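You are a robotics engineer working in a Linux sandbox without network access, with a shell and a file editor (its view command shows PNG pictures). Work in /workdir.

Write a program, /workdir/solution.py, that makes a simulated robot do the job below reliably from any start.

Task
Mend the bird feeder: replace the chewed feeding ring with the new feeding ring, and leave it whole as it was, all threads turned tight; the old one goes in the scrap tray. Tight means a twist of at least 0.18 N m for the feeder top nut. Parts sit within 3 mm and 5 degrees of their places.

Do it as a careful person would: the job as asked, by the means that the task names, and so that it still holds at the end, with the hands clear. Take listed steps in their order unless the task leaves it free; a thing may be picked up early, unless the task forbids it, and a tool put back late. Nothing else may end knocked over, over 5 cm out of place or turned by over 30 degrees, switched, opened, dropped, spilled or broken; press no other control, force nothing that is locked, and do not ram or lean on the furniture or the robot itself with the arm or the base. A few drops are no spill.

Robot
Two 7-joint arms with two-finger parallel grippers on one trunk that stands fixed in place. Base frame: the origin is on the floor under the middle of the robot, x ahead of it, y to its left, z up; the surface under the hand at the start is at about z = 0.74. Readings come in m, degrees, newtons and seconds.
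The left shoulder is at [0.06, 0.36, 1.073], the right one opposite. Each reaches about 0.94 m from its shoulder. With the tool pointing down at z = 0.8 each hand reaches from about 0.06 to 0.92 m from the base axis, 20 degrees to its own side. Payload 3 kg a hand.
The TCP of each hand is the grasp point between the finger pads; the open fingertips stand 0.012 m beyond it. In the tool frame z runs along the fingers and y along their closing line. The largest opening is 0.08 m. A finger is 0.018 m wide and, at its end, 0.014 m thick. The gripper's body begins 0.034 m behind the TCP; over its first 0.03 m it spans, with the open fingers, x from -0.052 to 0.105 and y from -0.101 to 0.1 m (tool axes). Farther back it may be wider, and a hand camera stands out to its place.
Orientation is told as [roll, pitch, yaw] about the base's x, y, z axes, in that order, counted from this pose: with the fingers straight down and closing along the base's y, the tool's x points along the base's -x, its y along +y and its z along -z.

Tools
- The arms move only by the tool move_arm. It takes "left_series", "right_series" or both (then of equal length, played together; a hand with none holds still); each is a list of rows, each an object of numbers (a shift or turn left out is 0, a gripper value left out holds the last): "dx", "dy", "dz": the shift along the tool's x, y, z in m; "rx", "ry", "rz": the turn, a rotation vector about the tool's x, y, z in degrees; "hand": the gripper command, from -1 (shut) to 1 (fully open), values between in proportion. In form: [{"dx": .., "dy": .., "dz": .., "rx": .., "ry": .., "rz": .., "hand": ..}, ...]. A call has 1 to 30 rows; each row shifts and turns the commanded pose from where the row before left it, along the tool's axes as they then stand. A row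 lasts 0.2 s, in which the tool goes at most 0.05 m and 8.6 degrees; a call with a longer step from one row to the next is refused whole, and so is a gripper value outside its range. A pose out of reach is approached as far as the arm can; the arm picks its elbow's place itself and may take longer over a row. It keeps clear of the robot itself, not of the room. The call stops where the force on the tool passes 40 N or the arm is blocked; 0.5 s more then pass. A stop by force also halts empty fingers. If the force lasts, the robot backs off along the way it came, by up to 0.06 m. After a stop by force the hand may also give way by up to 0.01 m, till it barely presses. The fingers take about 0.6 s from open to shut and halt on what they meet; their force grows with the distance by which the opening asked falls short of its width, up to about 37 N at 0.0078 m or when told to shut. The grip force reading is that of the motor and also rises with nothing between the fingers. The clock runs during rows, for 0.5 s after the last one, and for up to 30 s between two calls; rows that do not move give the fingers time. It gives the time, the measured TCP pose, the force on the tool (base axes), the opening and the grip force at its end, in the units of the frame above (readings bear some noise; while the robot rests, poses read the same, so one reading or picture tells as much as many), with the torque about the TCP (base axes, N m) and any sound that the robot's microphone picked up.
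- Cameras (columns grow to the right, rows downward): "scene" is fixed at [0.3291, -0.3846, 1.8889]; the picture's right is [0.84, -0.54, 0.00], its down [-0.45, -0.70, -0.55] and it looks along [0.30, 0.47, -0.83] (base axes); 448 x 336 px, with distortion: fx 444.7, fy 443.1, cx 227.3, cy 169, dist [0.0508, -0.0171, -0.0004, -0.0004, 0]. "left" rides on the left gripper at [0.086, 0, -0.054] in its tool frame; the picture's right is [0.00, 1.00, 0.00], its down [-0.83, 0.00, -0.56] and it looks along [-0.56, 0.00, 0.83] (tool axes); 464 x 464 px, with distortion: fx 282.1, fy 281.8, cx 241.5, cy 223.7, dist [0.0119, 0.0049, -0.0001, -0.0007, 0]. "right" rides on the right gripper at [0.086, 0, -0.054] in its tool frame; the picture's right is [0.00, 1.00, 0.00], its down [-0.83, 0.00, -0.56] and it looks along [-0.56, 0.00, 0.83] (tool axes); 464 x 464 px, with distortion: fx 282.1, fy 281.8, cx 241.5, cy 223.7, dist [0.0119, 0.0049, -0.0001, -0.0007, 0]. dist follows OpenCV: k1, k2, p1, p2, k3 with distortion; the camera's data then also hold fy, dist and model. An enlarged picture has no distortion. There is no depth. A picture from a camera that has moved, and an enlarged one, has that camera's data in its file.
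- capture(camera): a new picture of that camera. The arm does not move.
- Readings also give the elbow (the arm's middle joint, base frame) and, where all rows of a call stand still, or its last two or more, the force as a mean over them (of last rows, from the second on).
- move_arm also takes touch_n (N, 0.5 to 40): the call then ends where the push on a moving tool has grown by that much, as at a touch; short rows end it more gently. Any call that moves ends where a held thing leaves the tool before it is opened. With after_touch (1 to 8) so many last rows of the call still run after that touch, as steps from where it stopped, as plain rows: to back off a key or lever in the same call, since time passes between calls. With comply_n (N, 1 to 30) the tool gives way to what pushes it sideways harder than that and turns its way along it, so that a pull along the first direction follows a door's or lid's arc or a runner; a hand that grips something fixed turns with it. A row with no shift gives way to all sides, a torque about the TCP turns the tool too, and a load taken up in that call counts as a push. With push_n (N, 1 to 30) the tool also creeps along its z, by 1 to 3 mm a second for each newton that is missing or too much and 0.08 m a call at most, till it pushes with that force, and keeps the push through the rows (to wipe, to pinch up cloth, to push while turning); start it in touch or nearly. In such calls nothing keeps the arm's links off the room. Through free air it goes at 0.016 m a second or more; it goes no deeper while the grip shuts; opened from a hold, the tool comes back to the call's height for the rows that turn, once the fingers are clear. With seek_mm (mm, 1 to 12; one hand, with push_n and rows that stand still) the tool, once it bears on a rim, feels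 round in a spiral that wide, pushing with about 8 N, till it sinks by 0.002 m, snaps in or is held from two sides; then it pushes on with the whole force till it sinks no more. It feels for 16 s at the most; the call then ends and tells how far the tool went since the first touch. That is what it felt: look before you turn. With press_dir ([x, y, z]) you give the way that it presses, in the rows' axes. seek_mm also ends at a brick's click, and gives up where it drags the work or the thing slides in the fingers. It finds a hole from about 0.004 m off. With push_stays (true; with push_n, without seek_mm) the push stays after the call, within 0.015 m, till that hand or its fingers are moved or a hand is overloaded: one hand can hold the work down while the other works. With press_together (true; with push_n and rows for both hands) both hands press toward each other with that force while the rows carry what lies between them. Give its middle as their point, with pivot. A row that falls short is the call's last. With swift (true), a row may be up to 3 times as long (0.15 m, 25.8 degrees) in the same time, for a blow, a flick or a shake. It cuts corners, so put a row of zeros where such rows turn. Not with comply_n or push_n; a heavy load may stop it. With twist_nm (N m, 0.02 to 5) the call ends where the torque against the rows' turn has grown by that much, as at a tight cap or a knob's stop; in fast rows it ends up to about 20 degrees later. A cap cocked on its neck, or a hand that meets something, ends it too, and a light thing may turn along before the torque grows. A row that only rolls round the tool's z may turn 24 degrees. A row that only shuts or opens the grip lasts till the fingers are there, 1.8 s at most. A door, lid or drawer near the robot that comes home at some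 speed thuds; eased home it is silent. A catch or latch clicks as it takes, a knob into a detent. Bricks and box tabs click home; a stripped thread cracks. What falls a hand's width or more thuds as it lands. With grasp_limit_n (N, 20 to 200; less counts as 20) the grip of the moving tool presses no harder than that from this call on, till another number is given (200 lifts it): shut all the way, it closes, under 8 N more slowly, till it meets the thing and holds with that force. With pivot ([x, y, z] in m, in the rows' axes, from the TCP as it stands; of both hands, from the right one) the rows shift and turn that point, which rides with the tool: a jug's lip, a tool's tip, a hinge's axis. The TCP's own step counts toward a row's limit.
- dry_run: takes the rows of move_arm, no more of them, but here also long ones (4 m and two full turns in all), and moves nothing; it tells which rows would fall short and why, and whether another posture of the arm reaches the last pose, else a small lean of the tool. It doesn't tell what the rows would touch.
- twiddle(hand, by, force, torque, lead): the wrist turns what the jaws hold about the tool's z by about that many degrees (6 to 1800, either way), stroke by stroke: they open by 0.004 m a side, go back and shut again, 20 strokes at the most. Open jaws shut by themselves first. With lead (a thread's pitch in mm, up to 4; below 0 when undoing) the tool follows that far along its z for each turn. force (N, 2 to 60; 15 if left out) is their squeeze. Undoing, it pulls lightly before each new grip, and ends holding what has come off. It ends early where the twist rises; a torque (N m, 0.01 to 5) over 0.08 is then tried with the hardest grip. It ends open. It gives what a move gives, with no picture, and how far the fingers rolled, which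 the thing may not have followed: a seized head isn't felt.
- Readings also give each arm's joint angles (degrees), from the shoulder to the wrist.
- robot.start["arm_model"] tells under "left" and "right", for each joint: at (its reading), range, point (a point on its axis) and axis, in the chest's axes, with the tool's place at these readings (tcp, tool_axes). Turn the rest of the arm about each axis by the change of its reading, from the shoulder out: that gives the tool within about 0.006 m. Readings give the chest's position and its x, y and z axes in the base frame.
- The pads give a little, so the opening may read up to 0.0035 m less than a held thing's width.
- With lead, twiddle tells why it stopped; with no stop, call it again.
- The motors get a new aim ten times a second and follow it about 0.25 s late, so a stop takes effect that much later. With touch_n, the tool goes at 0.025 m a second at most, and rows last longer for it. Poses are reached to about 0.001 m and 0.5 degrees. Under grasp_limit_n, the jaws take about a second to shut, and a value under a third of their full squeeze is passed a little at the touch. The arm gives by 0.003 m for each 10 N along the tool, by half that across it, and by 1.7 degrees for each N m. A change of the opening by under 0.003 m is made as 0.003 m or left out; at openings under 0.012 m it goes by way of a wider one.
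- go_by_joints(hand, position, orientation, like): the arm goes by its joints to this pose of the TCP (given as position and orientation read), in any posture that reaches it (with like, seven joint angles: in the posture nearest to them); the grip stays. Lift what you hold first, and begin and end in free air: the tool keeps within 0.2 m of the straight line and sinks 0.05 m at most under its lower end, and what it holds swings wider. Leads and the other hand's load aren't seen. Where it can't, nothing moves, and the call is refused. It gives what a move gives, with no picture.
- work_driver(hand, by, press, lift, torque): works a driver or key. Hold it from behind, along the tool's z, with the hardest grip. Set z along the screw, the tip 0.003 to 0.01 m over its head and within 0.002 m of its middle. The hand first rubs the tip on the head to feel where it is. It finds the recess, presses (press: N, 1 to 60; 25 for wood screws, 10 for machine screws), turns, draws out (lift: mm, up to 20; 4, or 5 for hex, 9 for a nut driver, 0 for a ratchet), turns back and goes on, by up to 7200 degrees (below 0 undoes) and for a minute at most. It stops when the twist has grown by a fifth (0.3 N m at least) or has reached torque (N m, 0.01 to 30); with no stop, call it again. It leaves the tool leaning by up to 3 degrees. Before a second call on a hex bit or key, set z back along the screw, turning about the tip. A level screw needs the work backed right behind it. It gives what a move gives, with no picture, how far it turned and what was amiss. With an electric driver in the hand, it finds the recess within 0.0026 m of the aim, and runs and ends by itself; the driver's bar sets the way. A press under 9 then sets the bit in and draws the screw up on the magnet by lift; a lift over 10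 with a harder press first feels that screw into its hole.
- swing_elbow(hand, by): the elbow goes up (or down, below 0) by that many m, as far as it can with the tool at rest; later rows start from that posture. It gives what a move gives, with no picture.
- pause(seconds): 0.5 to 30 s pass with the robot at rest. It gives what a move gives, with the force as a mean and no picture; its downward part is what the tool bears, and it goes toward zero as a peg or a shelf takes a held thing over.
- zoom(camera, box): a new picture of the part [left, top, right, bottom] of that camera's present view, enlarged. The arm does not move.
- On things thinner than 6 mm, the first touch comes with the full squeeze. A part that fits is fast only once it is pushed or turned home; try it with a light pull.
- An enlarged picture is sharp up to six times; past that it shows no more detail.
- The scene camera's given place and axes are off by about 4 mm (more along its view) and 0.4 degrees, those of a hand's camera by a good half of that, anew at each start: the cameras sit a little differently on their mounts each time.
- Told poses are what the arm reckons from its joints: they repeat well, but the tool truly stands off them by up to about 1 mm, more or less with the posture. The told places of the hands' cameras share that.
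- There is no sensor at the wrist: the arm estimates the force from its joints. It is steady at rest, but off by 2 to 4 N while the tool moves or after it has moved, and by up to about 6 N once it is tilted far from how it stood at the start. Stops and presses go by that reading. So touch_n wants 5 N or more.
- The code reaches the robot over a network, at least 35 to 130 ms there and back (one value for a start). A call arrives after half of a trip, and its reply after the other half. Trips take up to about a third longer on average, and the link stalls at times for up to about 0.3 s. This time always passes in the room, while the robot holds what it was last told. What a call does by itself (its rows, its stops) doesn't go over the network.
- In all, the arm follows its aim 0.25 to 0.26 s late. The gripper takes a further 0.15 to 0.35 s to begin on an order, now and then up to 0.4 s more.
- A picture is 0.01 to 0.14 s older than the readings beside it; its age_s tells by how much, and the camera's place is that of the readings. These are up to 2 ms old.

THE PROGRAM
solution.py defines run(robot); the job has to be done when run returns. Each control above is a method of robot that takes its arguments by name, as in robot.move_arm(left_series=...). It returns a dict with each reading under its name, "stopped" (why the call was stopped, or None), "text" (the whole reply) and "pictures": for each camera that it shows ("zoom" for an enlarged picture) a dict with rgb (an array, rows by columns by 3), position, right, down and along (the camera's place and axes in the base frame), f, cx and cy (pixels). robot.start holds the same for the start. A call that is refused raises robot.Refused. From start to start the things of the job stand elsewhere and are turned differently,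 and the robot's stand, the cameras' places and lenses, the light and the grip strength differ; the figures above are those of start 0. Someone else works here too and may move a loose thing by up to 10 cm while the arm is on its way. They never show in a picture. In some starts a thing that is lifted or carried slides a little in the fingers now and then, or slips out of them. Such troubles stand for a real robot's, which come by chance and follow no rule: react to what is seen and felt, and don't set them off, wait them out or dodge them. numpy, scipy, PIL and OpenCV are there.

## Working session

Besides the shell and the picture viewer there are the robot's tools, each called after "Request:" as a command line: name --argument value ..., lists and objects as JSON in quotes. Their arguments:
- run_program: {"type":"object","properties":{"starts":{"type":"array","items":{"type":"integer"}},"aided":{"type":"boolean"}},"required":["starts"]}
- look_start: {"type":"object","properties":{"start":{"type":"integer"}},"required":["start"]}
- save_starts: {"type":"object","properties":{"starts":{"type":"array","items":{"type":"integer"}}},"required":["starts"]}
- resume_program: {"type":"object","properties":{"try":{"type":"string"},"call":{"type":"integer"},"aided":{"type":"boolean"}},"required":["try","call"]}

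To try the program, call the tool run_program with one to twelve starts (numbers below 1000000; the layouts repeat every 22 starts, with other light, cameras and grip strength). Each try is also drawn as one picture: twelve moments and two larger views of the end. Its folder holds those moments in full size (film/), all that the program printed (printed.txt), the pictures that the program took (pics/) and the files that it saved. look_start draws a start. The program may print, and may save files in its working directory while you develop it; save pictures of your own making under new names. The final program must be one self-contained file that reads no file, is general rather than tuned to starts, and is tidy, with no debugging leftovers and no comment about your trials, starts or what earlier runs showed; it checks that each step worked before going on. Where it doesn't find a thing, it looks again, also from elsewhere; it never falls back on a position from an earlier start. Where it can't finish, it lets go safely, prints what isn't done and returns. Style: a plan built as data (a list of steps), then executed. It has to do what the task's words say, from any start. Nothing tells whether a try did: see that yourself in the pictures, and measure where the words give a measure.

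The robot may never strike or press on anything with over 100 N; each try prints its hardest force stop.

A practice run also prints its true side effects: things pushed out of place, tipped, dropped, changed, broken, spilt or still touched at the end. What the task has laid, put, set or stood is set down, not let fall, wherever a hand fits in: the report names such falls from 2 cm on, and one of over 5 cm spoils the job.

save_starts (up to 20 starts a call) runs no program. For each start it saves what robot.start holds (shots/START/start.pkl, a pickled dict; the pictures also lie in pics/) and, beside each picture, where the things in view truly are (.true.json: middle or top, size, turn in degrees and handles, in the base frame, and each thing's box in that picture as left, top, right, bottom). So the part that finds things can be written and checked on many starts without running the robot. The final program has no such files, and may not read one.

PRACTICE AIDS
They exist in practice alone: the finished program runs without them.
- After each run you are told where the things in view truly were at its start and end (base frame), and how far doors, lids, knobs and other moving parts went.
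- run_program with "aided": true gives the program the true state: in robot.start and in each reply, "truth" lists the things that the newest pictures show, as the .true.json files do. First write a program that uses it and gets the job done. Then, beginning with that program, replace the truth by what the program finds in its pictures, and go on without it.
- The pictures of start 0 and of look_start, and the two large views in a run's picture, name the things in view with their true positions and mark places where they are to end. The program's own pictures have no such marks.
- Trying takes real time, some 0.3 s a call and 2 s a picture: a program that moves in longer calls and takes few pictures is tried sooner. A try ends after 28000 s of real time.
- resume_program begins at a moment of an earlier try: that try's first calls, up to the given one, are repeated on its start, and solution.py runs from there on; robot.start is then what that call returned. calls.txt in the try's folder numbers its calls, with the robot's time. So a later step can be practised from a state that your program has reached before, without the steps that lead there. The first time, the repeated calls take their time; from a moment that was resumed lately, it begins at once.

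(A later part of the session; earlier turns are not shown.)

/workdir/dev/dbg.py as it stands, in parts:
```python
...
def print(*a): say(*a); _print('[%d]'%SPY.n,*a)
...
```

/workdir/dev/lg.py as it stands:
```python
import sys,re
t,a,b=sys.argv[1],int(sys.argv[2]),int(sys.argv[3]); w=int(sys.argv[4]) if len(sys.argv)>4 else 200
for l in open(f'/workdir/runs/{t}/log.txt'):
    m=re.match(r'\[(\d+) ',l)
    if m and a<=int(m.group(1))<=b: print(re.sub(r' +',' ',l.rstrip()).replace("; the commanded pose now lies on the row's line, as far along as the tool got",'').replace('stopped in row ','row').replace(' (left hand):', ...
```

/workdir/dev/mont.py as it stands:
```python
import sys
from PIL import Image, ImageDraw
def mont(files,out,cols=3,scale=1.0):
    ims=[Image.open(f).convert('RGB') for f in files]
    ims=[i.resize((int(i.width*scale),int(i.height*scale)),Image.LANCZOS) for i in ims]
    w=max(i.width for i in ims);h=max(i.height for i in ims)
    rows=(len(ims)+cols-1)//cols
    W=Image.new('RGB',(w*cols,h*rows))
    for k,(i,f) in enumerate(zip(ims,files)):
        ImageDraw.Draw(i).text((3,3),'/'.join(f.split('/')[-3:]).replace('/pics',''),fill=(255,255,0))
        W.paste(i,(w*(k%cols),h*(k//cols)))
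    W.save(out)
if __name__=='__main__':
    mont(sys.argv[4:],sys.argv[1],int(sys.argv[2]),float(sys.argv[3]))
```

Request:
run_program --starts '[66,67,68,69,72,73,74,76,77,78,79,81]' --aided true

```text
start 66: the program ran to its end; ended at 625 s after 363 calls; force stops 0; side effects: none; picture: runs/044_start66/film.png
truly, at the start (base frame, m): bird feeder dish middle [0.716, 0.303, 0.821], turned -157.0 degrees; new feeding ring middle [0.847, 0.286, 0.758], turned -97.0 degrees; seed tube middle [0.716, 0.303, 0.816], turned -157.0 degrees; feeder roof middle [0.716, 0.303, 0.868], turned -157.0 degrees; feeder top nut middle [0.716, 0.303, 0.902], turned -157.0 degrees; chewed feeding ring middle [0.716, 0.303, 0.766], turned -157.0 degrees; feeder scrap top [0.691, 0.009, 0.744], turned 15.0 degrees; scrap tray middle [0.691, 0.009, 0.755], turned 15.0 degrees
truly, at the end (base frame, m): bird feeder dish middle [0.72, 0.305, 0.821], turned -158.0 degrees; new feeding ring middle [0.72, 0.304, 0.766], turned -116.0 degrees; seed tube middle [0.719, 0.304, 0.816], turned -158.0 degrees; feeder roof middle [0.719, 0.304, 0.868], turned -152.0 degrees; feeder top nut middle [0.72, 0.305, 0.902], turned -162.0 degrees; chewed feeding ring middle [0.69, 0.008, 0.762], turned 158.0 degrees
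[136] Trouble: the new ring slipped out of the fingers.
[363] The feeder is mended and the chewed ring is in the scrap tray.

start 67: the program ran to its end; ended at 628 s after 364 calls; force stops 0; side effects: none; picture: runs/044_start67/film.png
truly, at the start (base frame, m): bird feeder dish middle [0.718, 0.135, 0.821], turned -45.0 degrees; new feeding ring middle [0.607, 0.166, 0.758], turned -62.0 degrees; seed tube middle [0.718, 0.135, 0.816], turned -45.0 degrees; feeder roof middle [0.718, 0.135, 0.868], turned -45.0 degrees; feeder top nut middle [0.718, 0.135, 0.902], turned -45.0 degrees; chewed feeding ring middle [0.718, 0.135, 0.766], turned -45.0 degrees; feeder scrap top [0.7, -0.23, 0.744], turned -90.0 degrees; scrap tray middle [0.7, -0.23, 0.755], turned -90.0 degrees
truly, at the end (base frame, m): bird feeder dish middle [0.72, 0.132, 0.821], turned -46.0 degrees; new feeding ring middle [0.72, 0.133, 0.766], turned -94.0 degrees; seed tube middle [0.72, 0.134, 0.816], turned -46.0 degrees; feeder roof middle [0.72, 0.133, 0.868], turned -46.0 degrees; feeder top nut middle [0.72, 0.132, 0.902], turned 44.0 degrees; chewed feeding ring middle [0.699, -0.227, 0.762], turned -94.0 degrees; feeder scrap top [0.7, -0.23, 0.744], turned -90.0 degrees
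[364] The feeder is mended and the chewed ring is in the scrap tray.

start 68: the program ran to its end; ended at 664 s after 389 calls; force stops 0; side effects: none; picture: runs/044_start68/film.png
truly, at the start (base frame, m): bird feeder dish middle [0.579, 0.235, 0.821], turned -134.0 degrees; new feeding ring middle [0.594, 0.347, 0.758], turned -106.0 degrees; seed tube middle [0.579, 0.235, 0.816], turned -134.0 degrees; feeder roof middle [0.579, 0.235, 0.868], turned -134.0 degrees; feeder top nut middle [0.579, 0.235, 0.902], turned -134.0 degrees; chewed feeding ring middle [0.579, 0.235, 0.766], turned -134.0 degrees; feeder scrap top [0.65, -0.08, 0.744], turned -90.0 degrees; scrap tray middle [0.65, -0.08, 0.755], turned -90.0 degrees
truly, at the end (base frame, m): bird feeder dish middle [0.581, 0.237, 0.821], turned -134.0 degrees; new feeding ring middle [0.581, 0.237, 0.766], turned -72.0 degrees; seed tube middle [0.581, 0.237, 0.816], turned -129.0 degrees; tube collar middle [0.582, 0.236, 0.859], turned -126.0 degrees; feeder roof middle [0.582, 0.236, 0.868], turned -135.0 degrees; feeder top nut middle [0.581, 0.237, 0.902], turned -41.0 degrees; chewed feeding ring middle [0.651, -0.079, 0.762], turned -144.0 degrees; feeder scrap top [0.65, -0.08, 0.744], turned -90.0 degrees; rack end middle [0.454, -0.8, 0.8], turned -90.0 degrees
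[150] Trouble: the tube slipped out of the fingers.
[389] The feeder is mended and the chewed ring is in the scrap tray.

start 69: the program ran to its end; ended at 619 s after 352 calls; force stops 0; side effects: none; picture: runs/044_start69/film.png
truly, at the start (base frame, m): bird feeder dish middle [0.605, 0.082, 0.821], turned -135.0 degrees; new feeding ring middle [0.796, 0.336, 0.758], turned -100.0 degrees; seed tube middle [0.605, 0.082, 0.816], turned -135.0 degrees; feeder roof middle [0.605, 0.082, 0.868], turned -135.0 degrees; feeder top nut middle [0.605, 0.082, 0.902], turned -135.0 degrees; chewed feeding ring middle [0.605, 0.082, 0.766], turned -135.0 degrees; feeder scrap top [0.7, -0.23, 0.744], turned -90.0 degrees; scrap tray middle [0.7, -0.23, 0.755], turned -90.0 degrees
truly, at the end (base frame, m): bird feeder dish middle [0.609, 0.08, 0.821], turned -136.0 degrees; new feeding ring middle [0.608, 0.079, 0.766], turned -91.0 degrees; feeder roof middle [0.609, 0.08, 0.868], turned -137.0 degrees; feeder top nut middle [0.609, 0.08, 0.902], turned -144.0 degrees; chewed feeding ring middle [0.702, -0.231, 0.762], turned -124.0 degrees; feeder scrap top [0.7, -0.23, 0.744], turned -90.0 degrees
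[352] The feeder is mended and the chewed ring is in the scrap tray.

start 72: the program ran to its end; ended at 803 s after 428 calls; force stops 0; side effects: none; picture: runs/044_start72/film.png
truly, at the start (base frame, m): bird feeder dish middle [0.483, -0.02, 0.821], turned -128.0 degrees; new feeding ring middle [0.587, 0.307, 0.758], turned -93.0 degrees; seed tube middle [0.483, -0.02, 0.816], turned -128.0 degrees; feeder roof middle [0.483, -0.02, 0.868], turned -128.0 degrees; feeder top nut middle [0.483, -0.02, 0.902], turned -128.0 degrees; chewed feeding ring middle [0.483, -0.02, 0.766], turned -128.0 degrees; feeder scrap top [0.6, -0.23, 0.744], turned -90.0 degrees; scrap tray middle [0.6, -0.23, 0.755], turned -90.0 degrees; bird feeder leaflet middle [0.882, 0.045, 0.873], turned -86.0 degrees
truly, at the end (base frame, m): bird feeder dish middle [0.484, -0.022, 0.821], turned -129.0 degrees; new feeding ring middle [0.483, -0.022, 0.766], turned -83.0 degrees; seed tube middle [0.483, -0.022, 0.816], turned -131.0 degrees; tube collar middle [0.484, -0.022, 0.859], turned -128.0 degrees; feeder roof middle [0.484, -0.022, 0.868], turned -136.0 degrees; feeder top nut middle [0.484, -0.022, 0.902], turned 141.0 degrees; chewed feeding ring middle [0.599, -0.23, 0.762], turned 174.0 degrees; feeder scrap top [0.6, -0.23, 0.744], turned -90.0 degrees
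[151] Trouble: the old ring slipped out of the fingers.
[277] Trouble: the roof slipped out of the fingers.
[428] The feeder is mended and the chewed ring is in the scrap tray.

start 73: the program ran to its end; ended at 684 s after 376 calls; force stops 0; side effects: none; picture: runs/044_start73/film.png
truly, at the start (base frame, m): bird feeder dish middle [0.642, 0.253, 0.821], turned -71.0 degrees; new feeding ring middle [0.579, 0.42, 0.758], turned -74.0 degrees; seed tube middle [0.642, 0.253, 0.816], turned -71.0 degrees; feeder roof middle [0.643, 0.253, 0.868], turned -71.0 degrees; feeder top nut middle [0.642, 0.253, 0.902], turned -71.0 degrees; chewed feeding ring middle [0.642, 0.253, 0.766], turned -71.0 degrees; feeder scrap top [0.75, -0.13, 0.744], turned -90.0 degrees; scrap tray middle [0.75, -0.13, 0.755], turned -90.0 degrees
truly, at the end (base frame, m): bird feeder dish middle [0.64, 0.251, 0.821], turned -71.0 degrees; new feeding ring middle [0.641, 0.251, 0.766], turned -74.0 degrees; seed tube middle [0.641, 0.25, 0.816], turned -71.0 degrees; tube collar middle [0.641, 0.251, 0.859], turned -70.0 degrees; feeder roof middle [0.64, 0.252, 0.868], turned -71.0 degrees; feeder top nut middle [0.64, 0.251, 0.902], turned -131.0 degrees; chewed feeding ring middle [0.75, -0.128, 0.762], turned -62.0 degrees; feeder scrap top [0.75, -0.13, 0.744], turned -90.0 degrees
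[137] Trouble: the tube slipped out of the fingers.
[376] The feeder is mended and the chewed ring is in the scrap tray.

start 74: the program ran to its end; ended at 1261 s after 572 calls; force stops 0; side effects: none; picture: runs/044_start74/film.png
truly, at the start (base frame, m): bird feeder dish middle [0.682, 0.072, 0.821], turned -121.0 degrees; new feeding ring middle [0.73, 0.269, 0.758], turned -106.0 degrees; seed tube middle [0.682, 0.072, 0.816], turned -121.0 degrees; feeder roof middle [0.682, 0.072, 0.868], turned -121.0 degrees; feeder top nut middle [0.682, 0.072, 0.902], turned -121.0 degrees; chewed feeding ring middle [0.682, 0.072, 0.766], turned -121.0 degrees; feeder scrap top [0.7, -0.18, 0.744], turned -90.0 degrees; scrap tray middle [0.7, -0.18, 0.755], turned -90.0 degrees; bird feeder leaflet middle [0.974, 0.253, 0.873], turned -88.0 degrees
truly, at the end (base frame, m): bird feeder dish middle [0.681, 0.071, 0.821], turned -121.0 degrees; new feeding ring middle [0.682, 0.071, 0.766], turned -106.0 degrees; seed tube middle [0.474, -0.196, 0.764], turned 158.0 degrees; feeder roof middle [0.54, 0.23, 0.762], turned -125.0 degrees; feeder top nut middle [0.521, 0.069, 0.752], turned -19.0 degrees; chewed feeding ring middle [0.6, 0.39, 0.758], turned -121.0 degrees; feeder scrap top [0.7, -0.18, 0.744], turned -90.0 degrees
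[193] Trouble: the tube slipped out of the fingers.
[309] Trouble: the tube is nowhere to be seen.
[390] Trouble: the tube is nowhere to be seen.
[489] Trouble: the tube is nowhere to be seen.
[571] Trouble: the tube is nowhere to be seen.
[572] Not done: put the tube on; put the collar on; put the roof on; screw the nut on tight; put the chewed ring in the scrap tray; check the feeder.

start 76: the program ran to its end; ended at 598 s after 350 calls; force stops 0; side effects: none; picture: runs/044_start76/film.png
truly, at the start (base frame, m): bird feeder dish middle [0.663, 0.045, 0.821], turned -137.0 degrees; new feeding ring middle [0.721, 0.284, 0.758], turned -94.0 degrees; seed tube middle [0.663, 0.045, 0.816], turned -137.0 degrees; feeder roof middle [0.663, 0.045, 0.868], turned -137.0 degrees; feeder top nut middle [0.663, 0.045, 0.902], turned -137.0 degrees; chewed feeding ring middle [0.663, 0.045, 0.766], turned -137.0 degrees; feeder scrap top [0.7, -0.28, 0.744], turned -90.0 degrees; scrap tray middle [0.7, -0.28, 0.755], turned -90.0 degrees
truly, at the end (base frame, m): bird feeder dish middle [0.664, 0.042, 0.821], turned -137.0 degrees; new feeding ring middle [0.663, 0.042, 0.766], turned -96.0 degrees; seed tube middle [0.664, 0.042, 0.816], turned -137.0 degrees; feeder roof middle [0.664, 0.042, 0.868], turned -135.0 degrees; feeder top nut middle [0.664, 0.042, 0.902], turned -103.0 degrees; chewed feeding ring middle [0.698, -0.278, 0.762], turned -137.0 degrees; feeder scrap top [0.7, -0.28, 0.744], turned -90.0 degrees
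[350] The feeder is mended and the chewed ring is in the scrap tray.

start 77: the program ran to its end; ended at 612 s after 355 calls; force stops 0; side effects: none; picture: runs/044_start77/film.png
truly, at the start (base frame, m): bird feeder dish middle [0.594, 0.129, 0.821], turned -106.0 degrees; new feeding ring middle [0.691, 0.298, 0.758], turned -91.0 degrees; seed tube middle [0.594, 0.129, 0.816], turned -106.0 degrees; feeder roof middle [0.594, 0.129, 0.868], turned -106.0 degrees; feeder top nut middle [0.594, 0.129, 0.902], turned -106.0 degrees; chewed feeding ring middle [0.594, 0.129, 0.766], turned -106.0 degrees; feeder scrap top [0.7, -0.23, 0.744], turned -90.0 degrees; scrap tray middle [0.7, -0.23, 0.755], turned -90.0 degrees; bird feeder leaflet middle [0.867, 0.183, 0.873], turned -98.0 degrees
truly, at the end (base frame, m): bird feeder dish middle [0.596, 0.132, 0.821], turned -106.0 degrees; new feeding ring middle [0.596, 0.132, 0.766], turned -101.0 degrees; seed tube middle [0.597, 0.132, 0.816], turned -101.0 degrees; feeder roof middle [0.596, 0.133, 0.868], turned -105.0 degrees; feeder top nut middle [0.596, 0.132, 0.902], turned -150.0 degrees; chewed feeding ring middle [0.699, -0.231, 0.762], turned -116.0 degrees; feeder scrap top [0.7, -0.23, 0.744], turned -90.0 degrees
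[355] The feeder is mended and the chewed ring is in the scrap tray.

start 78: the program ran to its end; ended at 652 s after 370 calls; force stops 0; side effects: none; picture: runs/044_start78/film.png
truly, at the start (base frame, m): bird feeder dish middle [0.723, -0.044, 0.821], turned -114.0 degrees; new feeding ring middle [0.774, 0.275, 0.758], turned -87.0 degrees; seed tube middle [0.723, -0.044, 0.816], turned -114.0 degrees; feeder roof middle [0.723, -0.044, 0.868], turned -114.0 degrees; feeder top nut middle [0.723, -0.044, 0.902], turned -114.0 degrees; chewed feeding ring middle [0.723, -0.044, 0.766], turned -114.0 degrees; feeder scrap top [0.75, -0.28, 0.744], turned -90.0 degrees; scrap tray middle [0.75, -0.28, 0.755], turned -90.0 degrees
truly, at the end (base frame, m): bird feeder dish middle [0.72, -0.045, 0.821], turned -114.0 degrees; new feeding ring middle [0.72, -0.044, 0.766], turned -91.0 degrees; seed tube middle [0.72, -0.045, 0.816], turned -112.0 degrees; feeder roof middle [0.719, -0.045, 0.868], turned -55.0 degrees; feeder top nut middle [0.72, -0.045, 0.902], turned -117.0 degrees; chewed feeding ring middle [0.75, -0.279, 0.762], turned -111.0 degrees; feeder scrap top [0.75, -0.28, 0.744], turned -90.0 degrees
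[329] Trouble: the old ring slipped out of the fingers.
[370] The feeder is mended and the chewed ring is in the scrap tray.

start 79: the program ran to its end; ended at 664 s after 396 calls; force stops 0; side effects: none; picture: runs/044_start79/film.png
truly, at the start (base frame, m): bird feeder dish middle [0.533, 0.207, 0.821], turned -175.0 degrees; new feeding ring middle [0.671, 0.237, 0.758], turned -116.0 degrees; seed tube middle [0.533, 0.207, 0.816], turned -175.0 degrees; feeder roof middle [0.533, 0.207, 0.868], turned -175.0 degrees; feeder top nut middle [0.533, 0.207, 0.902], turned -175.0 degrees; chewed feeding ring middle [0.533, 0.207, 0.766], turned -175.0 degrees; feeder scrap top [0.6, -0.23, 0.744], turned -90.0 degrees; scrap tray middle [0.6, -0.23, 0.755], turned -90.0 degrees; bird feeder leaflet middle [0.872, -0.01, 0.873], turned -96.0 degrees
truly, at the end (base frame, m): bird feeder dish middle [0.536, 0.21, 0.821], turned -176.0 degrees; new feeding ring middle [0.536, 0.211, 0.766], turned -73.0 degrees; feeder roof middle [0.536, 0.21, 0.868], turned 178.0 degrees; feeder top nut middle [0.536, 0.21, 0.902], turned 85.0 degrees; chewed feeding ring middle [0.599, -0.231, 0.762], turned -154.0 degrees; feeder scrap top [0.6, -0.23, 0.744], turned -90.0 degrees
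[396] The feeder is mended and the chewed ring is in the scrap tray.

start 81: the program ran to its end; ended at 690 s after 391 calls; force stops 0; side effects: none; picture: runs/044_start81/film.png
truly, at the start (base frame, m): bird feeder dish middle [0.71, 0.142, 0.821], turned -109.0 degrees; new feeding ring middle [0.784, 0.298, 0.758], turned -117.0 degrees; seed tube middle [0.71, 0.142, 0.816], turned -109.0 degrees; feeder roof middle [0.71, 0.142, 0.868], turned -109.0 degrees; feeder top nut middle [0.71, 0.142, 0.902], turned -109.0 degrees; chewed feeding ring middle [0.71, 0.142, 0.766], turned -109.0 degrees; feeder scrap top [0.75, -0.23, 0.744], turned -90.0 degrees; scrap tray middle [0.75, -0.23, 0.755], turned -90.0 degrees
truly, at the end (base frame, m): bird feeder dish middle [0.711, 0.141, 0.821], turned -109.0 degrees; new feeding ring middle [0.711, 0.142, 0.766], turned -129.0 degrees; seed tube middle [0.711, 0.142, 0.816], turned -109.0 degrees; feeder roof middle [0.71, 0.141, 0.868], turned -109.0 degrees; feeder top nut middle [0.711, 0.141, 0.902], turned -34.0 degrees; chewed feeding ring middle [0.748, -0.229, 0.762], turned -99.0 degrees; feeder scrap top [0.75, -0.23, 0.744], turned -90.0 degrees
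[391] The feeder is mended and the chewed ring is in the scrap tray.
```

```bash
cd /workdir/dev; for a in "66 128 150" "68 142 175" "72 143 160" "72 270 290" "73 130 150" "78 322 345"; do set -- $a; echo "=== $1"; python lg.py 044_start$1 $2 $3 190; done
```

```text
=== 66
[128 221s] seen collar [0.5809 0.2097 0.7403] lean 0.1 0.96/0.98 err [0.9 0.7 0.3] tilt 0 yaw -158.0
[128 221s] joints left [ 22. 25. -23. 99. 12. 22. -5.] [ 34. 35. -13. 128. 18. 57. 6.]
[128 221s] STEP get the new ring ready cpu 24
[128 221s] way new ring left tilt 0 yaw 15 lean 0 lands 0
[130 225s] seen new ring [0.8482 0.2865 0.7396] lean 0.3 0.90/0.88 err [ 1.1 0.5 -0.4] tilt 0 yaw -97.0
[132 228s] mv l [0.8477 0.2864 0.7658] yaw 15 d [-0.3 -0.6 -0.9] F [0.4 0.2 0.9] T [-0.21 0. -0.02] w 0.0799 {'touch_n': 9}
[134 232s] mv l [0.848 0.2867 0.7779] yaw 15 d [ 0. -0.3 -0.8] F [-0.3 0.6 -1.8] T [-0.22 -0.09 -0.02] w 0.0564 {'touch_n': 12}
[135 232s] held new ring off [ 0. 0.5 -0.1] tilt 0.2 0.74/0.91 err [ 0.8 1.2 -0.2] tilt 0 yaw -98.0
[135 232s] spot new ring [0.76 0.49 0.7402]
[136 235s] mv l [0.7608 0.4892 0.8267] yaw -0 d [ 0.8 -0.3 30.4] F [-0.6 0.7 0.9] T [-0.15 0.03 0.01] w 0.0 row12 the held thing left the tool;
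[136 235s] Trouble: the new ring slipped out of the fingers.
[139 238s] sighted new ring ('0.84', array([0.7987, 0.5295, 0.7382]), 'lean 0', 'err [ 1.6 0.4 -1.8] tilt 0 yaw -114.0')
[147 254s] exam new ring left cam [0.5 1.1 1.3] [0.7975 0.529 0.7401] axis [-0.0021 0.0077 1. ] lean 0.5 [('0', 0.87, 0.85), ('178', 0.52, 0.55)] err [0.5 0.2 0.1] tilt 0 yaw -114.0
[147 254s] joints left [ -21. 43. -31. 44. 1. 50. -113.] [13. 75. -1. 86. 62. 81. 59.]
[147 254s] STEP take the tube off cpu 34
[147 254s] way tube left tilt 65 yaw 110 lean 0 lands 0
[149 262s] seen dish [0.7162 0.305 0.7409] lean 0.2 0.81/0.51 err [1. 1. 0.5] tilt 0 yaw -157.0
=== 68
[143 247s] seen dish [0.5801 0.235 0.7414] lean 0.3 0.82/0.66 err [0.2 0.6 1. ] tilt 0 yaw -133.0
[145 248s] seen tube [0.5799 0.2344 0.7775] lean 0.2 0.86/1.00 err [-0. 0.2 1.5] tilt 0 yaw -133.0
[147 252s] mv l [0.5786 0.2377 0.8402] yaw 110 d [-0.4 -0.3 0. ] F [-1.8 -1.5 -0.5] T [-0.07 -0.11 0.46] w 0.08 {'touch_n': 9}
[149 256s] mv l [0.5788 0.2378 0.8523] yaw 110 d [-0.2 -0.2 0.1] F [-2.1 -2.3 -2.9] T [-0.16 -0.4 0.33] w 0.047 {'touch_n': 12}
[150 257s] mv l [0.5785 0.2388 0.9001] yaw 110 d [ -0.5 0.8 -81.3] F [-1.9 -1.5 0.3] T [-0.11 -0.4 0.46] w 0.007 row5 the held thing left the tool;
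[150 257s] Trouble: the tube slipped out of the fingers.
[153 260s] sighted tube ('0.76', array([0.5799, 0.2335, 0.779 ]), 'lean 1', 'err [ 0.6 -0.3 3. ] tilt 0 yaw -128.0')
[162 280s] exam tube left cam [ 1.4 -1.1 2.2] [0.5796 0.2344 0.776 ] axis [-0.0031 -0.0045 1. ] lean 0.3 [('0', 0.85, 0.84)] err [0.4 0.3 0. ] tilt 0 yaw -128.0
[162 280s] way tube left tilt 65 yaw 110 lean 0 lands 0
[164 284s] seen dish [0.5793 0.235 0.7416] lean 0.3 0.73/0.70 err [-0.6 0.5 1.2] tilt 0 yaw -133.0
[166 286s] seen tube [0.5792 0.2345 0.7771] lean 0.3 0.85/1.00 err [0.3 0.3 1.1] tilt 0 yaw -128.0
[168 289s] mv l [0.5775 0.2381 0.8403] yaw 110 d [-0.5 0. 0.4] F [-0.6 -2.1 -0.2] T [-0.01 -0.02 0.36] w 0.0798 {'touch_n': 9}
[170 293s] mv l [0.5775 0.2377 0.8528] yaw 110 d [-0.5 -0.4 0.9] F [-0.9 -1.1 -2.4] T [-0.29 -0.33 0.33] w 0.0467 {'touch_n': 12}
[172 296s] held tube off [-1. 0.3 -0.6] tilt 0.2 0.90/1.00 0.90/1.00 err [-0.2 -0.6 0.5] tilt 0 yaw -129.0
[172 296s] spot tube [0.74 0.29 0.7406]
[174 300s] held tube off [-0.3 0.1 0.2] tilt 0.1 0.87/1.00 err [ 0.2 -0.9 1.1] tilt 0 yaw -129.0
[175 302s] mv l [0.7386 0.2948 0.8125] yaw 110 d [-0.8 0.4 0.7] F [-0.7 -1.3 -1.1] T [-0.18 -0.1 0.39] w 0.0465 {'touch_n': 8}
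=== 72
[144 249s] seen old ring [ 0.4822 -0.022 0.7486] lean 0.1 0.85/0.75 err [-0.8 -1. 0.6] tilt 0 yaw -128.0
[146 253s] mv l [ 0.4804 -0.0188 0.7843] yaw 110 d [-0.2 0.4 -0.9] F [0.3 4.7 1.9] T [-0.02 0.01 -0.02] w 0.0795 {'touch_n': 9}
[148 256s] mv l [ 0.4808 -0.0187 0.7965] yaw 110 d [ 0.2 0.5 -0.7] F [ 0.5 2.6 -1.4] T [-0.26 -0.19 -0.05] w 0.0546 {'touch_n': 12}
[150 260s] held old ring off [0. 0.3 0.5] tilt 0.7 0.70/0.91 err [-0.7 -0.4 1.5] tilt 0 yaw -128.0
[150 260s] spot old ring [0.72 0.29 0.7404]
[151 265s] mv l [0.7059 0.2777 0.9669] yaw 81 d [-15.2 -15.7 160.7] F [-1.1 2.6 1.1] T [-0.09 -0.2 0.15] w 0.0 row14 the held thing left the tool;
[151 265s] Trouble: the old ring slipped out of the fingers.
[154 268s] sighted old ring None
[156 277s] sighted old ring ('0.93', array([1.0333, 0.6844, 0.7685]), 'lean 90', 'err [350.3 448. 10.5] tilt 0 yaw -157.0')
[158 286s] sighted old ring ('0.71', array([ 0.8543, -0.5013, 0.7507]), 'lean 21', 'err [ 157.1 -732.7 9.5] tilt 0 yaw -157.0')
[160 293s] sighted old ring None
=== 72
[271 510s] seen roof [0.4599 0.1901 0.7404] lean 0.1 0.92/1.00 err [-0.1 -0.9 0.4] tilt 0 yaw -128.0
[273 513s] mv l [0.4607 0.1906 0.7789] yaw 0 d [ 0.5 0.2 -0.9] F [-0.7 -0.6 0.4] T [-0.03 0.05 0. ] w 0.0797 {'touch_n': 9}
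[275 517s] mv l [0.4603 0.1906 0.7908] yaw -0 d [ 0.1 0.2 -1. ] F [-0.4 -0.5 -2.4] T [ 0.05 0.08 -0.05] w 0.0246 {'touch_n': 12}
[276 517s] held roof off [-0.9 0. -0. ] tilt 0.2 0.86/1.00 err [-0.7 -0.4 0.3] tilt 0 yaw -128.0
[277 520s] mv l [0.4654 0.1802 0.9686] yaw 0 d [-97.9 201.6 4.7] F [ 0. 0. -0.8] T [ 0.06 0.03 -0.09] w 0.0 row7 the held thing left the tool;
[277 520s] Trouble: the roof slipped out of the fingers.
[280 523s] sighted roof ('0.84', array([0.4595, 0.1901, 0.7398]), 'lean 0', 'err [-0.4 0.1 -0.2] tilt 0 yaw -139.0')
[288 539s] exam roof left cam [ 2.1 1.1 -1. ] [0.4593 0.1899 0.7406] axis [ 0.0019 -0.0024 1. ] lean 0.2 [('0', 0.91, 0.91)] err [-0.6 -0.1 0.6] tilt 0 yaw -139.0
[288 539s] way roof left tilt 0 yaw 0 lean 0 lands 0
[290 552s] unwound left [ -9.6 -43.6 -8. 157.4 -6.1 65.9 -13. ]
=== 73
[130 237s] seen dish [0.6409 0.2542 0.7419] lean 0.2 0.76/0.68 err [-0.2 0.4 1.5] tilt 0 yaw -70.0
[132 238s] seen tube [0.6409 0.2544 0.7772] lean 0.1 0.86/1.00 err [-0.2 0.4 1.2] tilt 0 yaw -70.0
[134 242s] mv l [0.6399 0.2572 0.8402] yaw 110 d [-0.9 -0.8 -0.1] F [-0.6 0.7 0. ] T [-0.14 -0.01 0.55] w 0.0799 {'touch_n': 9}
[136 246s] mv l [0.6395 0.2572 0.8517] yaw 110 d [-1.3 -0.8 -0.6] F [-1.5 -0.1 -1.7] T [-0.19 -0.09 0.51] w 0.0472 {'touch_n': 12}
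[137 248s] mv l [0.6396 0.2578 0.908 ] yaw 110 d [ -1.2 -0.2 -73.5] F [-0.8 -0.5 -0.5] T [-0.13 -0.08 0.74] w 0.0158 row5 the held thing left the tool;
[137 248s] Trouble: the tube slipped out of the fingers.
[140 251s] sighted tube ('0.83', array([0.6404, 0.2527, 0.7773]), 'lean 0', 'err [ 0.1 -0.3 1.3] tilt 0 yaw -70.0')
[149 273s] exam tube left cam [-1.5 0.5 -2.1] [0.6396 0.2531 0.7768] axis [-0.0007 -0.0009 1. ] lean 0.1 [('0', 0.83, 0.82)] err [-0.4 0.1 0.8] tilt 0 yaw -70.0
[149 273s] way tube left tilt 65 yaw 110 lean 0 lands 0
=== 78
[323 559s] mv l [0.6018 0.2897 0.7683] yaw -0 d [-1. -0.7 -0.7] F [-0.2 0.2 0.6] T [-0.04 0. 0.04] w 0.08 {'touch_n': 9}
[325 562s] mv l [0.6018 0.2897 0.7806] yaw -0 d [-1. -0.7 -0.4] F [-1.7 1. -1.6] T [-0.11 -0.12 0.11] w 0.0569 {'touch_n': 12}
[326 562s] held old ring off [ 0. -0.1 -0.3] tilt 0.4 0.70/0.78 err [0.7 0.7 0.3] tilt 0 yaw -108.0
[326 562s] spot old ring [0.56 0.17 0.7407]
[328 564s] held old ring off [-0.1 0.2 -0. ] tilt 0.1 0.78/0.76 err [0.7 0.6 0.1] tilt 0 yaw -108.0
[329 566s] mv l [0.5603 0.1698 0.7886] yaw 0 d [-1. -0.6 11.6] F [-1.1 2.3 1. ] T [-0.24 -0.11 -0.06] w 0.0051 {'touch_n': 8} row4 the held thing left the tool;
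[329 566s] Trouble: the old ring slipped out of the fingers.
[332 569s] sighted old ring ('0.82', array([0.5593, 0.1586, 0.7401]), 'lean 0', 'err [ 0.3 -0.3 0.1] tilt 0 yaw -110.0')
[340 585s] exam old ring left cam [ 1.3 2. -0. ] [0.5593 0.1587 0.7407] axis [-0.0027 0.0049 1. ] lean 0.3 [('0', 0.79, 0.76), ('177', 0.51, 0.58)] err [ 0.3 -0.2 0.7] tilt 0 yaw -110.0
[340 585s] way old ring right tilt 0 yaw 0 lean 0 lands 0
```

```bash
cd /workdir/dev; python lg.py 044_start74 184 312 170; grep -h "joints\|unwound" ../runs/044_start*/log.txt | awk '{print}' | python -c "
import sys,re
import numpy as np
L={'left':[],'right':[]}
for l in sys.stdin:
    if 'unwound' in l: print(l.strip()); continue
    k='left' if 'left' in l else 'right'; v=[float(x) for x in re.findall(r'-?\d+\.',l)]; L[k].append(v)
for k,v in L.items(): v=np.array(v); print(k,v[:,:7].min(0),v[:,7:].max(0))
"
```

```text
[185 318s] seen new ring [0.6808 0.0707 0.7476] lean 0.2 0.85/0.92 err [-1.3 -0.3 -0.4] tilt 0 yaw -106.0
[185 318s] seated new ring [ 0.6 -0.3 -1.1] 0.0
[185 318s] joints left [ 8. 25. -18. 98. 94. 51. 32.] [ 28. 52. -9. 113. 114. 72. 49.]
[185 318s] STEP put the tube on cpu 28
[185 318s] way tube left tilt 65 yaw 110 lean 0 lands 0
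[187 321s] seen tube [ 0.4997 -0.1299 0.7399] lean 0.0 0.82/1.00 err [-1.3 0.1 -0.1] tilt 0 yaw -121.0
[189 325s] mv l [ 0.4989 -0.1271 0.8033] yaw 110 d [-0.5 0.2 -1.1] F [-0.2 -0.5 -0.6] T [ 0.19 -0.17 0.2 ] w 0.0799 {'touch_n': 9}
[191 329s] mv l [ 0.4986 -0.1264 0.8154] yaw 110 d [-0.8 0.9 -1. ] F [-0.7 -1.5 -0.6] T [ 0.23 -0.1 0.06] w 0.0475 {'touch_n': 12}
[192 329s] held tube off [ 0. 0.1 -0.2] tilt 0.3 0.85/1.00 err [-1.6 0.2 0.2] tilt 0 yaw -121.0
[193 331s] mv l [ 0.4996 -0.1269 0.9653] yaw 110 d [-179.9 -201.3 -22.9] F [ 0.6 -1. -0.6] T [ 0.09 -0.13 0.12] w 0.0 row6 the held thing left the tool;
[193 331s] Trouble: the tube slipped out of the fingers.
[196 334s] sighted tube ('0.58', array([ 0.5309, -0.0397, 0.7401]), 'lean 1', 'err [ 56.8 155.6 16.1] tilt 90 yaw 158.0')
[198 341s] sighted tube ('0.39', array([0.5497, 0.205 , 0.7641]), 'lean 90', 'err [ 35.7 399.6 -0.3] tilt 90 yaw 158.0')
[200 348s] sighted tube ('0.45', array([ 0.5253, -0.0402, 0.7401]), 'lean 1', 'err [ 51.3 155.2 16.1] tilt 90 yaw 158.0')
[217 384s] exam tube right cam [ 0.9 0.7 -5. ] [ 0.544 -0.0368 0.7253] axis [-0.0813 -0.1272 0.9885] lean 8.7 [('9', -0.14, 0.01)] err [ 66.7 154.1 0.8] tilt 90 yaw 158.0
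[219 393s] sighted tube ('0.59', array([0.688 , 0.0696, 0.7769]), 'lean 0', 'err [214.1 265.6 52.9] tilt 90 yaw 158.0')
[221 398s] sighted tube ('0.40', array([ 0.5424, -0.0491, 0.7402]), 'lean 1', 'err [ 67.9 146.8 16.2] tilt 90 yaw 158.0')
[241 446s] sighted tube ('0.47', array([ 0.5675, -0.1506, 0.7646]), 'lean 90', 'err [53.6 48.4 0.3] tilt 90 yaw 158.0')
[243 451s] sighted tube ('0.34', array([ 0.5017, -0.1698, 0.7645]), 'lean 90', 'err [-11.2 35.4 0.3] tilt 90 yaw 158.0')
[245 461s] unwound right [ -9.2 -43.5 -8.5 157.4 -6.2 65.9 -13.1]
[247 464s] sighted tube ('0.70', array([0.5979, 0.3879, 0.7642]), 'lean 90', 'err [132.3 623. 0.3] tilt 90 yaw 158.0')
[249 470s] sighted tube ('0.42', array([0.5499, 0.2267, 0.7649]), 'lean 90', 'err [ 38.7 408.1 0.9] tilt 90 yaw 158.0')
[251 475s] sighted tube ('0.67', array([0.5952, 0.3889, 0.7406]), 'lean 1', 'err [120.4 584.8 16.6] tilt 90 yaw 158.0')
[253 479s] sighted tube ('0.42', array([0.4886, 0.2783, 0.765 ]), 'lean 90', 'err [ 44.8 448.1 1.3] tilt 90 yaw 158.0')
[255 483s] sighted tube ('0.49', array([0.9401, 0.023 , 0.7399]), 'lean 0', 'err [466.1 218.8 15.9] tilt 90 yaw 158.0')
[265 512s] unwound left [ -9.2 -43.5 -8.4 157.3 -6.4 66.1 -12.6]
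[309 610s] Trouble: the tube is nowhere to be seen.
[310 610s] sighted tube ('0.45', array([0.5026, 0.2611, 0.7398]), 'lean 0', 'err [ 28.5 457.4 15.8] tilt 90 yaw 158.0')
[312 624s] unwound right [ -9.1 -43.5 -8.7 157.3 -6.3 66.1 -12.9]
[290 552s] unwound left [ -9.6 -43.6  -8.  157.4  -6.1  65.9 -13. ]
[245 461s] unwound right [ -9.2 -43.5  -8.5 157.4  -6.2  65.9 -13.1]
[265 512s] unwound left [ -9.2 -43.5  -8.4 157.3  -6.4  66.1 -12.6]
[312 624s] unwound right [ -9.1 -43.5  -8.7 157.3  -6.3  66.1 -12.9]
[393 817s] unwound right [ -9.1 -43.4  -8.7 157.2  -6.5  66.1 -12.7]
[445 952s] unwound left [ -9.1 -43.4  -8.6 157.1  -6.4  66.1 -12.7]
[492 1065s] unwound right [ -9.1 -43.6  -8.6 157.4  -6.4  65.9 -12.7]
[545 1200s] unwound left [ -9.2 -43.8  -8.6 157.5  -6.3  65.9 -12.9]
left [ -54.  -87. -148.   44.  -44.    7. -210.] [159.  75.  60. 166. 157. 103. 115.]
right [ -5. -59. -56.  71. -37.  12. -84.] [ 88.  61.  13. 157. 130.  79. 112.]
```

```bash
cd /workdir/runs; for r in 035 044; do echo "run $r"; for f in ${r}_start*/log.txt; do echo -n "$f: "; grep "'touch_n': 12" $f | grep -o " w [0-9.]*" | tr -d '\n w' | sed 's/0\.0/ /g'; echo; done; done; grep -n "def shut" -A8 035_start17/solution.py; grep -c slipped 0*/printed.txt | grep -v ":0"
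```

```text
run 035
035_start17/log.txt:  255 513 474 555 555 546 477 531 255 27
035_start22/log.txt:  258 517 565 468 548 556 546 473 517 26 254
035_start23/log.txt:  239 524 471 551 562 555 471 521 239 255
035_start24/log.txt:  239 523 47 561 563 552 47 525 239 267
035_start25/log.txt:  239 52 47 56 563 545 47 518 239 259
035_start28/log.txt:  249 506 469 546 557 552 466 506 251 266
035_start29/log.txt:  258 531 467 557 551 548 476 516 261 255
035_start30/log.txt:  255 517 476 557 552 552 476 515 258 26
035_start33/log.txt:  252 529 47 551 559 555 47 525 252 259
035_start34/log.txt:  259 531 48 56
035_start37/log.txt:  258 531 476 557 554 557 481 528 258 264
035_start38/log.txt:  25 525 467 544 566 544 55 557 56 554 47 525 253 269
run 044
044_start66/log.txt:  256 515 564 47 547 559 473 526 255 27 564
044_start67/log.txt:  237 522 471 552 555 471 522 234 237 252 558
044_start68/log.txt:  238 52 47 467 56 553 47 508 238 265 563
044_start69/log.txt:  238 522 472 56 544 47 522 238 254 558
044_start72/log.txt:  248 507 467 546 547 554 47 507 246 238 259 563 563
044_start73/log.txt:  256 533 472 468 554 551 464 529 256 256 554
044_start74/log.txt:  254 516 475 556 554 475
044_start76/log.txt:  238 526 473 552 552 473 529 238 266 571
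044_start77/log.txt:  254 529 472 553 545 472 529 254 268 56
044_start78/log.txt:  256 528 479 559 558 479 527 256 259 569 566
044_start79/log.txt:  238 529 568 479 56 545 479 529 238 259 559
044_start81/log.txt:  255 531 476 545 545 476 531 26 265 566 568 568
763:    def shut(self, part, grip):
764-        self.play([{'hand': -1}], self.aim)
765-        if abs(self.opening - grip.width) > 0.004:
766-            raise Trouble(f'the fingers did not get the {part}')
767-        self.part, self.grip = part, grip
768-
769-    def look(self, points=None):
770-        """A picture of the hand's camera, enlarged on the points if there are any."""
771-        if points is None:
022_start10/printed.txt:1
022_start18/printed.txt:2
024_start18/printed.txt:1
024_start4/printed.txt:1
024_start5/printed.txt:1
027_start5/printed.txt:1
034_start27/printed.txt:2
035_start38/printed.txt:2
036_start34/printed.txt:1
036_start44/printed.txt:2
036_start45/printed.txt:1
036_start46/printed.txt:3
036_start47/printed.txt:3
036_start50/printed.txt:4
036_start51/printed.txt:4
036_start54/printed.txt:4
036_start57/printed.txt:3
036_start62/printed.txt:3
040_start54/printed.txt:1
044_start66/printed.txt:1
044_start68/printed.txt:1
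044_start72/printed.txt:2
044_start73/printed.txt:1
044_start74/printed.txt:1
044_start78/printed.txt:1
```

```bash
cd /workdir; cat > solution.py <<'E'
def show(t,r): print(t,r['left_gripper_width'],r['left_grip_force'],r['clock'],r.get('stopped'))
def run(robot):
    show('start',robot.start)
    for name,rows in (('two-stage',[{'hand':0.047/0.04-1},{'hand':-1}]),('one-stage',[{'hand':-1}]),('two-stage',[{'hand':0.047/0.04-1},{'hand':-1}])):
        show(name,robot.move_arm(left_series=rows)); show('  later',robot.pause(seconds=1))
        robot.move_arm(left_series=[{'hand':1}])
E
```

```text
(no output)
```

Request:
resume_program --try "044_start68" --call 147 --aided true

```text
start 68: the program ran to its end; ended at 266 s after 9 calls; force stops 0; side effects: none; picture: runs/045_start68/film.png
truly, at the start (base frame, m): bird feeder dish middle [0.579, 0.235, 0.821], turned -134.0 degrees; new feeding ring middle [0.594, 0.347, 0.758], turned -106.0 degrees; seed tube middle [0.579, 0.235, 0.816], turned -134.0 degrees; feeder roof middle [0.579, 0.235, 0.868], turned -134.0 degrees; feeder top nut middle [0.579, 0.235, 0.902], turned -134.0 degrees; chewed feeding ring middle [0.579, 0.235, 0.766], turned -134.0 degrees; feeder scrap top [0.65, -0.08, 0.744], turned -90.0 degrees; scrap tray middle [0.65, -0.08, 0.755], turned -90.0 degrees
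truly, at the end (base frame, m): bird feeder dish middle [0.58, 0.234, 0.821], turned -133.0 degrees; new feeding ring middle [0.594, 0.347, 0.758], turned -106.0 degrees; tube collar middle [0.44, 0.309, 0.749], turned -127.0 degrees; feeder roof middle [0.5, 0.05, 0.762], turned -135.0 degrees; feeder top nut middle [0.441, 0.169, 0.752], turned 20.0 degrees; feeder scrap top [0.65, -0.08, 0.744], turned -90.0 degrees; scrap tray middle [0.65, -0.08, 0.755], turned -90.0 degrees; bird feeder leaflet middle [0.928, 0.194, 0.873], turned -95.0 degrees; rack end middle [0.454, -0.8, 0.8], turned -90.0 degrees
start 0.08 0.0 252.3 None
two-stage 0.047 38.5 254.2 None
  later 0.047 38.8 255.7 None
one-stage 0.047 39.5 258.6 None
  later 0.047 39.5 260.2 None
two-stage 0.047 38.8 263.6 None
  later 0.047 39.2 265.2 None
```

```bash
cd /workdir/dev; ls ../runs/044_start74/pics | grep -v zoom | grep png | tr '\n' ' '; python mont.py m.png 4 1.0 $(ls ../runs/044_start74/pics/*.png | grep -v zoom | awk -F/ '{split($NF,a,"_"); if (a[1]+0>=200) print}' | head -16)
```

```text
000_left.png 000_right.png 000_scene.png 006_right.png 008_right.png 010_right.png 013_right.png 016_left.png 019_left.png 021_left.png 023_left.png 026_scene.png 230_left.png 233_left.png 235_left.png 256_right.png 258_right.png 280_right.png 283_right.png 287_left.png 289_left.png 292_left.png 294_left.png 296_scene.png 355_left.png 359_left.png 361_left.png 364_right.png 367_right.png 369_right.png 371_right.png 374_left.png 377_left.png 379_left.png 382_left.png 384_scene.png 440_left.png 445_left.png 447_left.png 450_right.png 452_right.png 473_right.png 476_right.png 479_left.png 481_left.png 483_left.png 485_left.png 487_scene.png 544_left.png 548_left.png 550_left.png 554_right.png 556_right.png 558_right.png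 560_right.png 563_left.png 566_left.png 568_left.png 570_left.png 572_scene.png 
```

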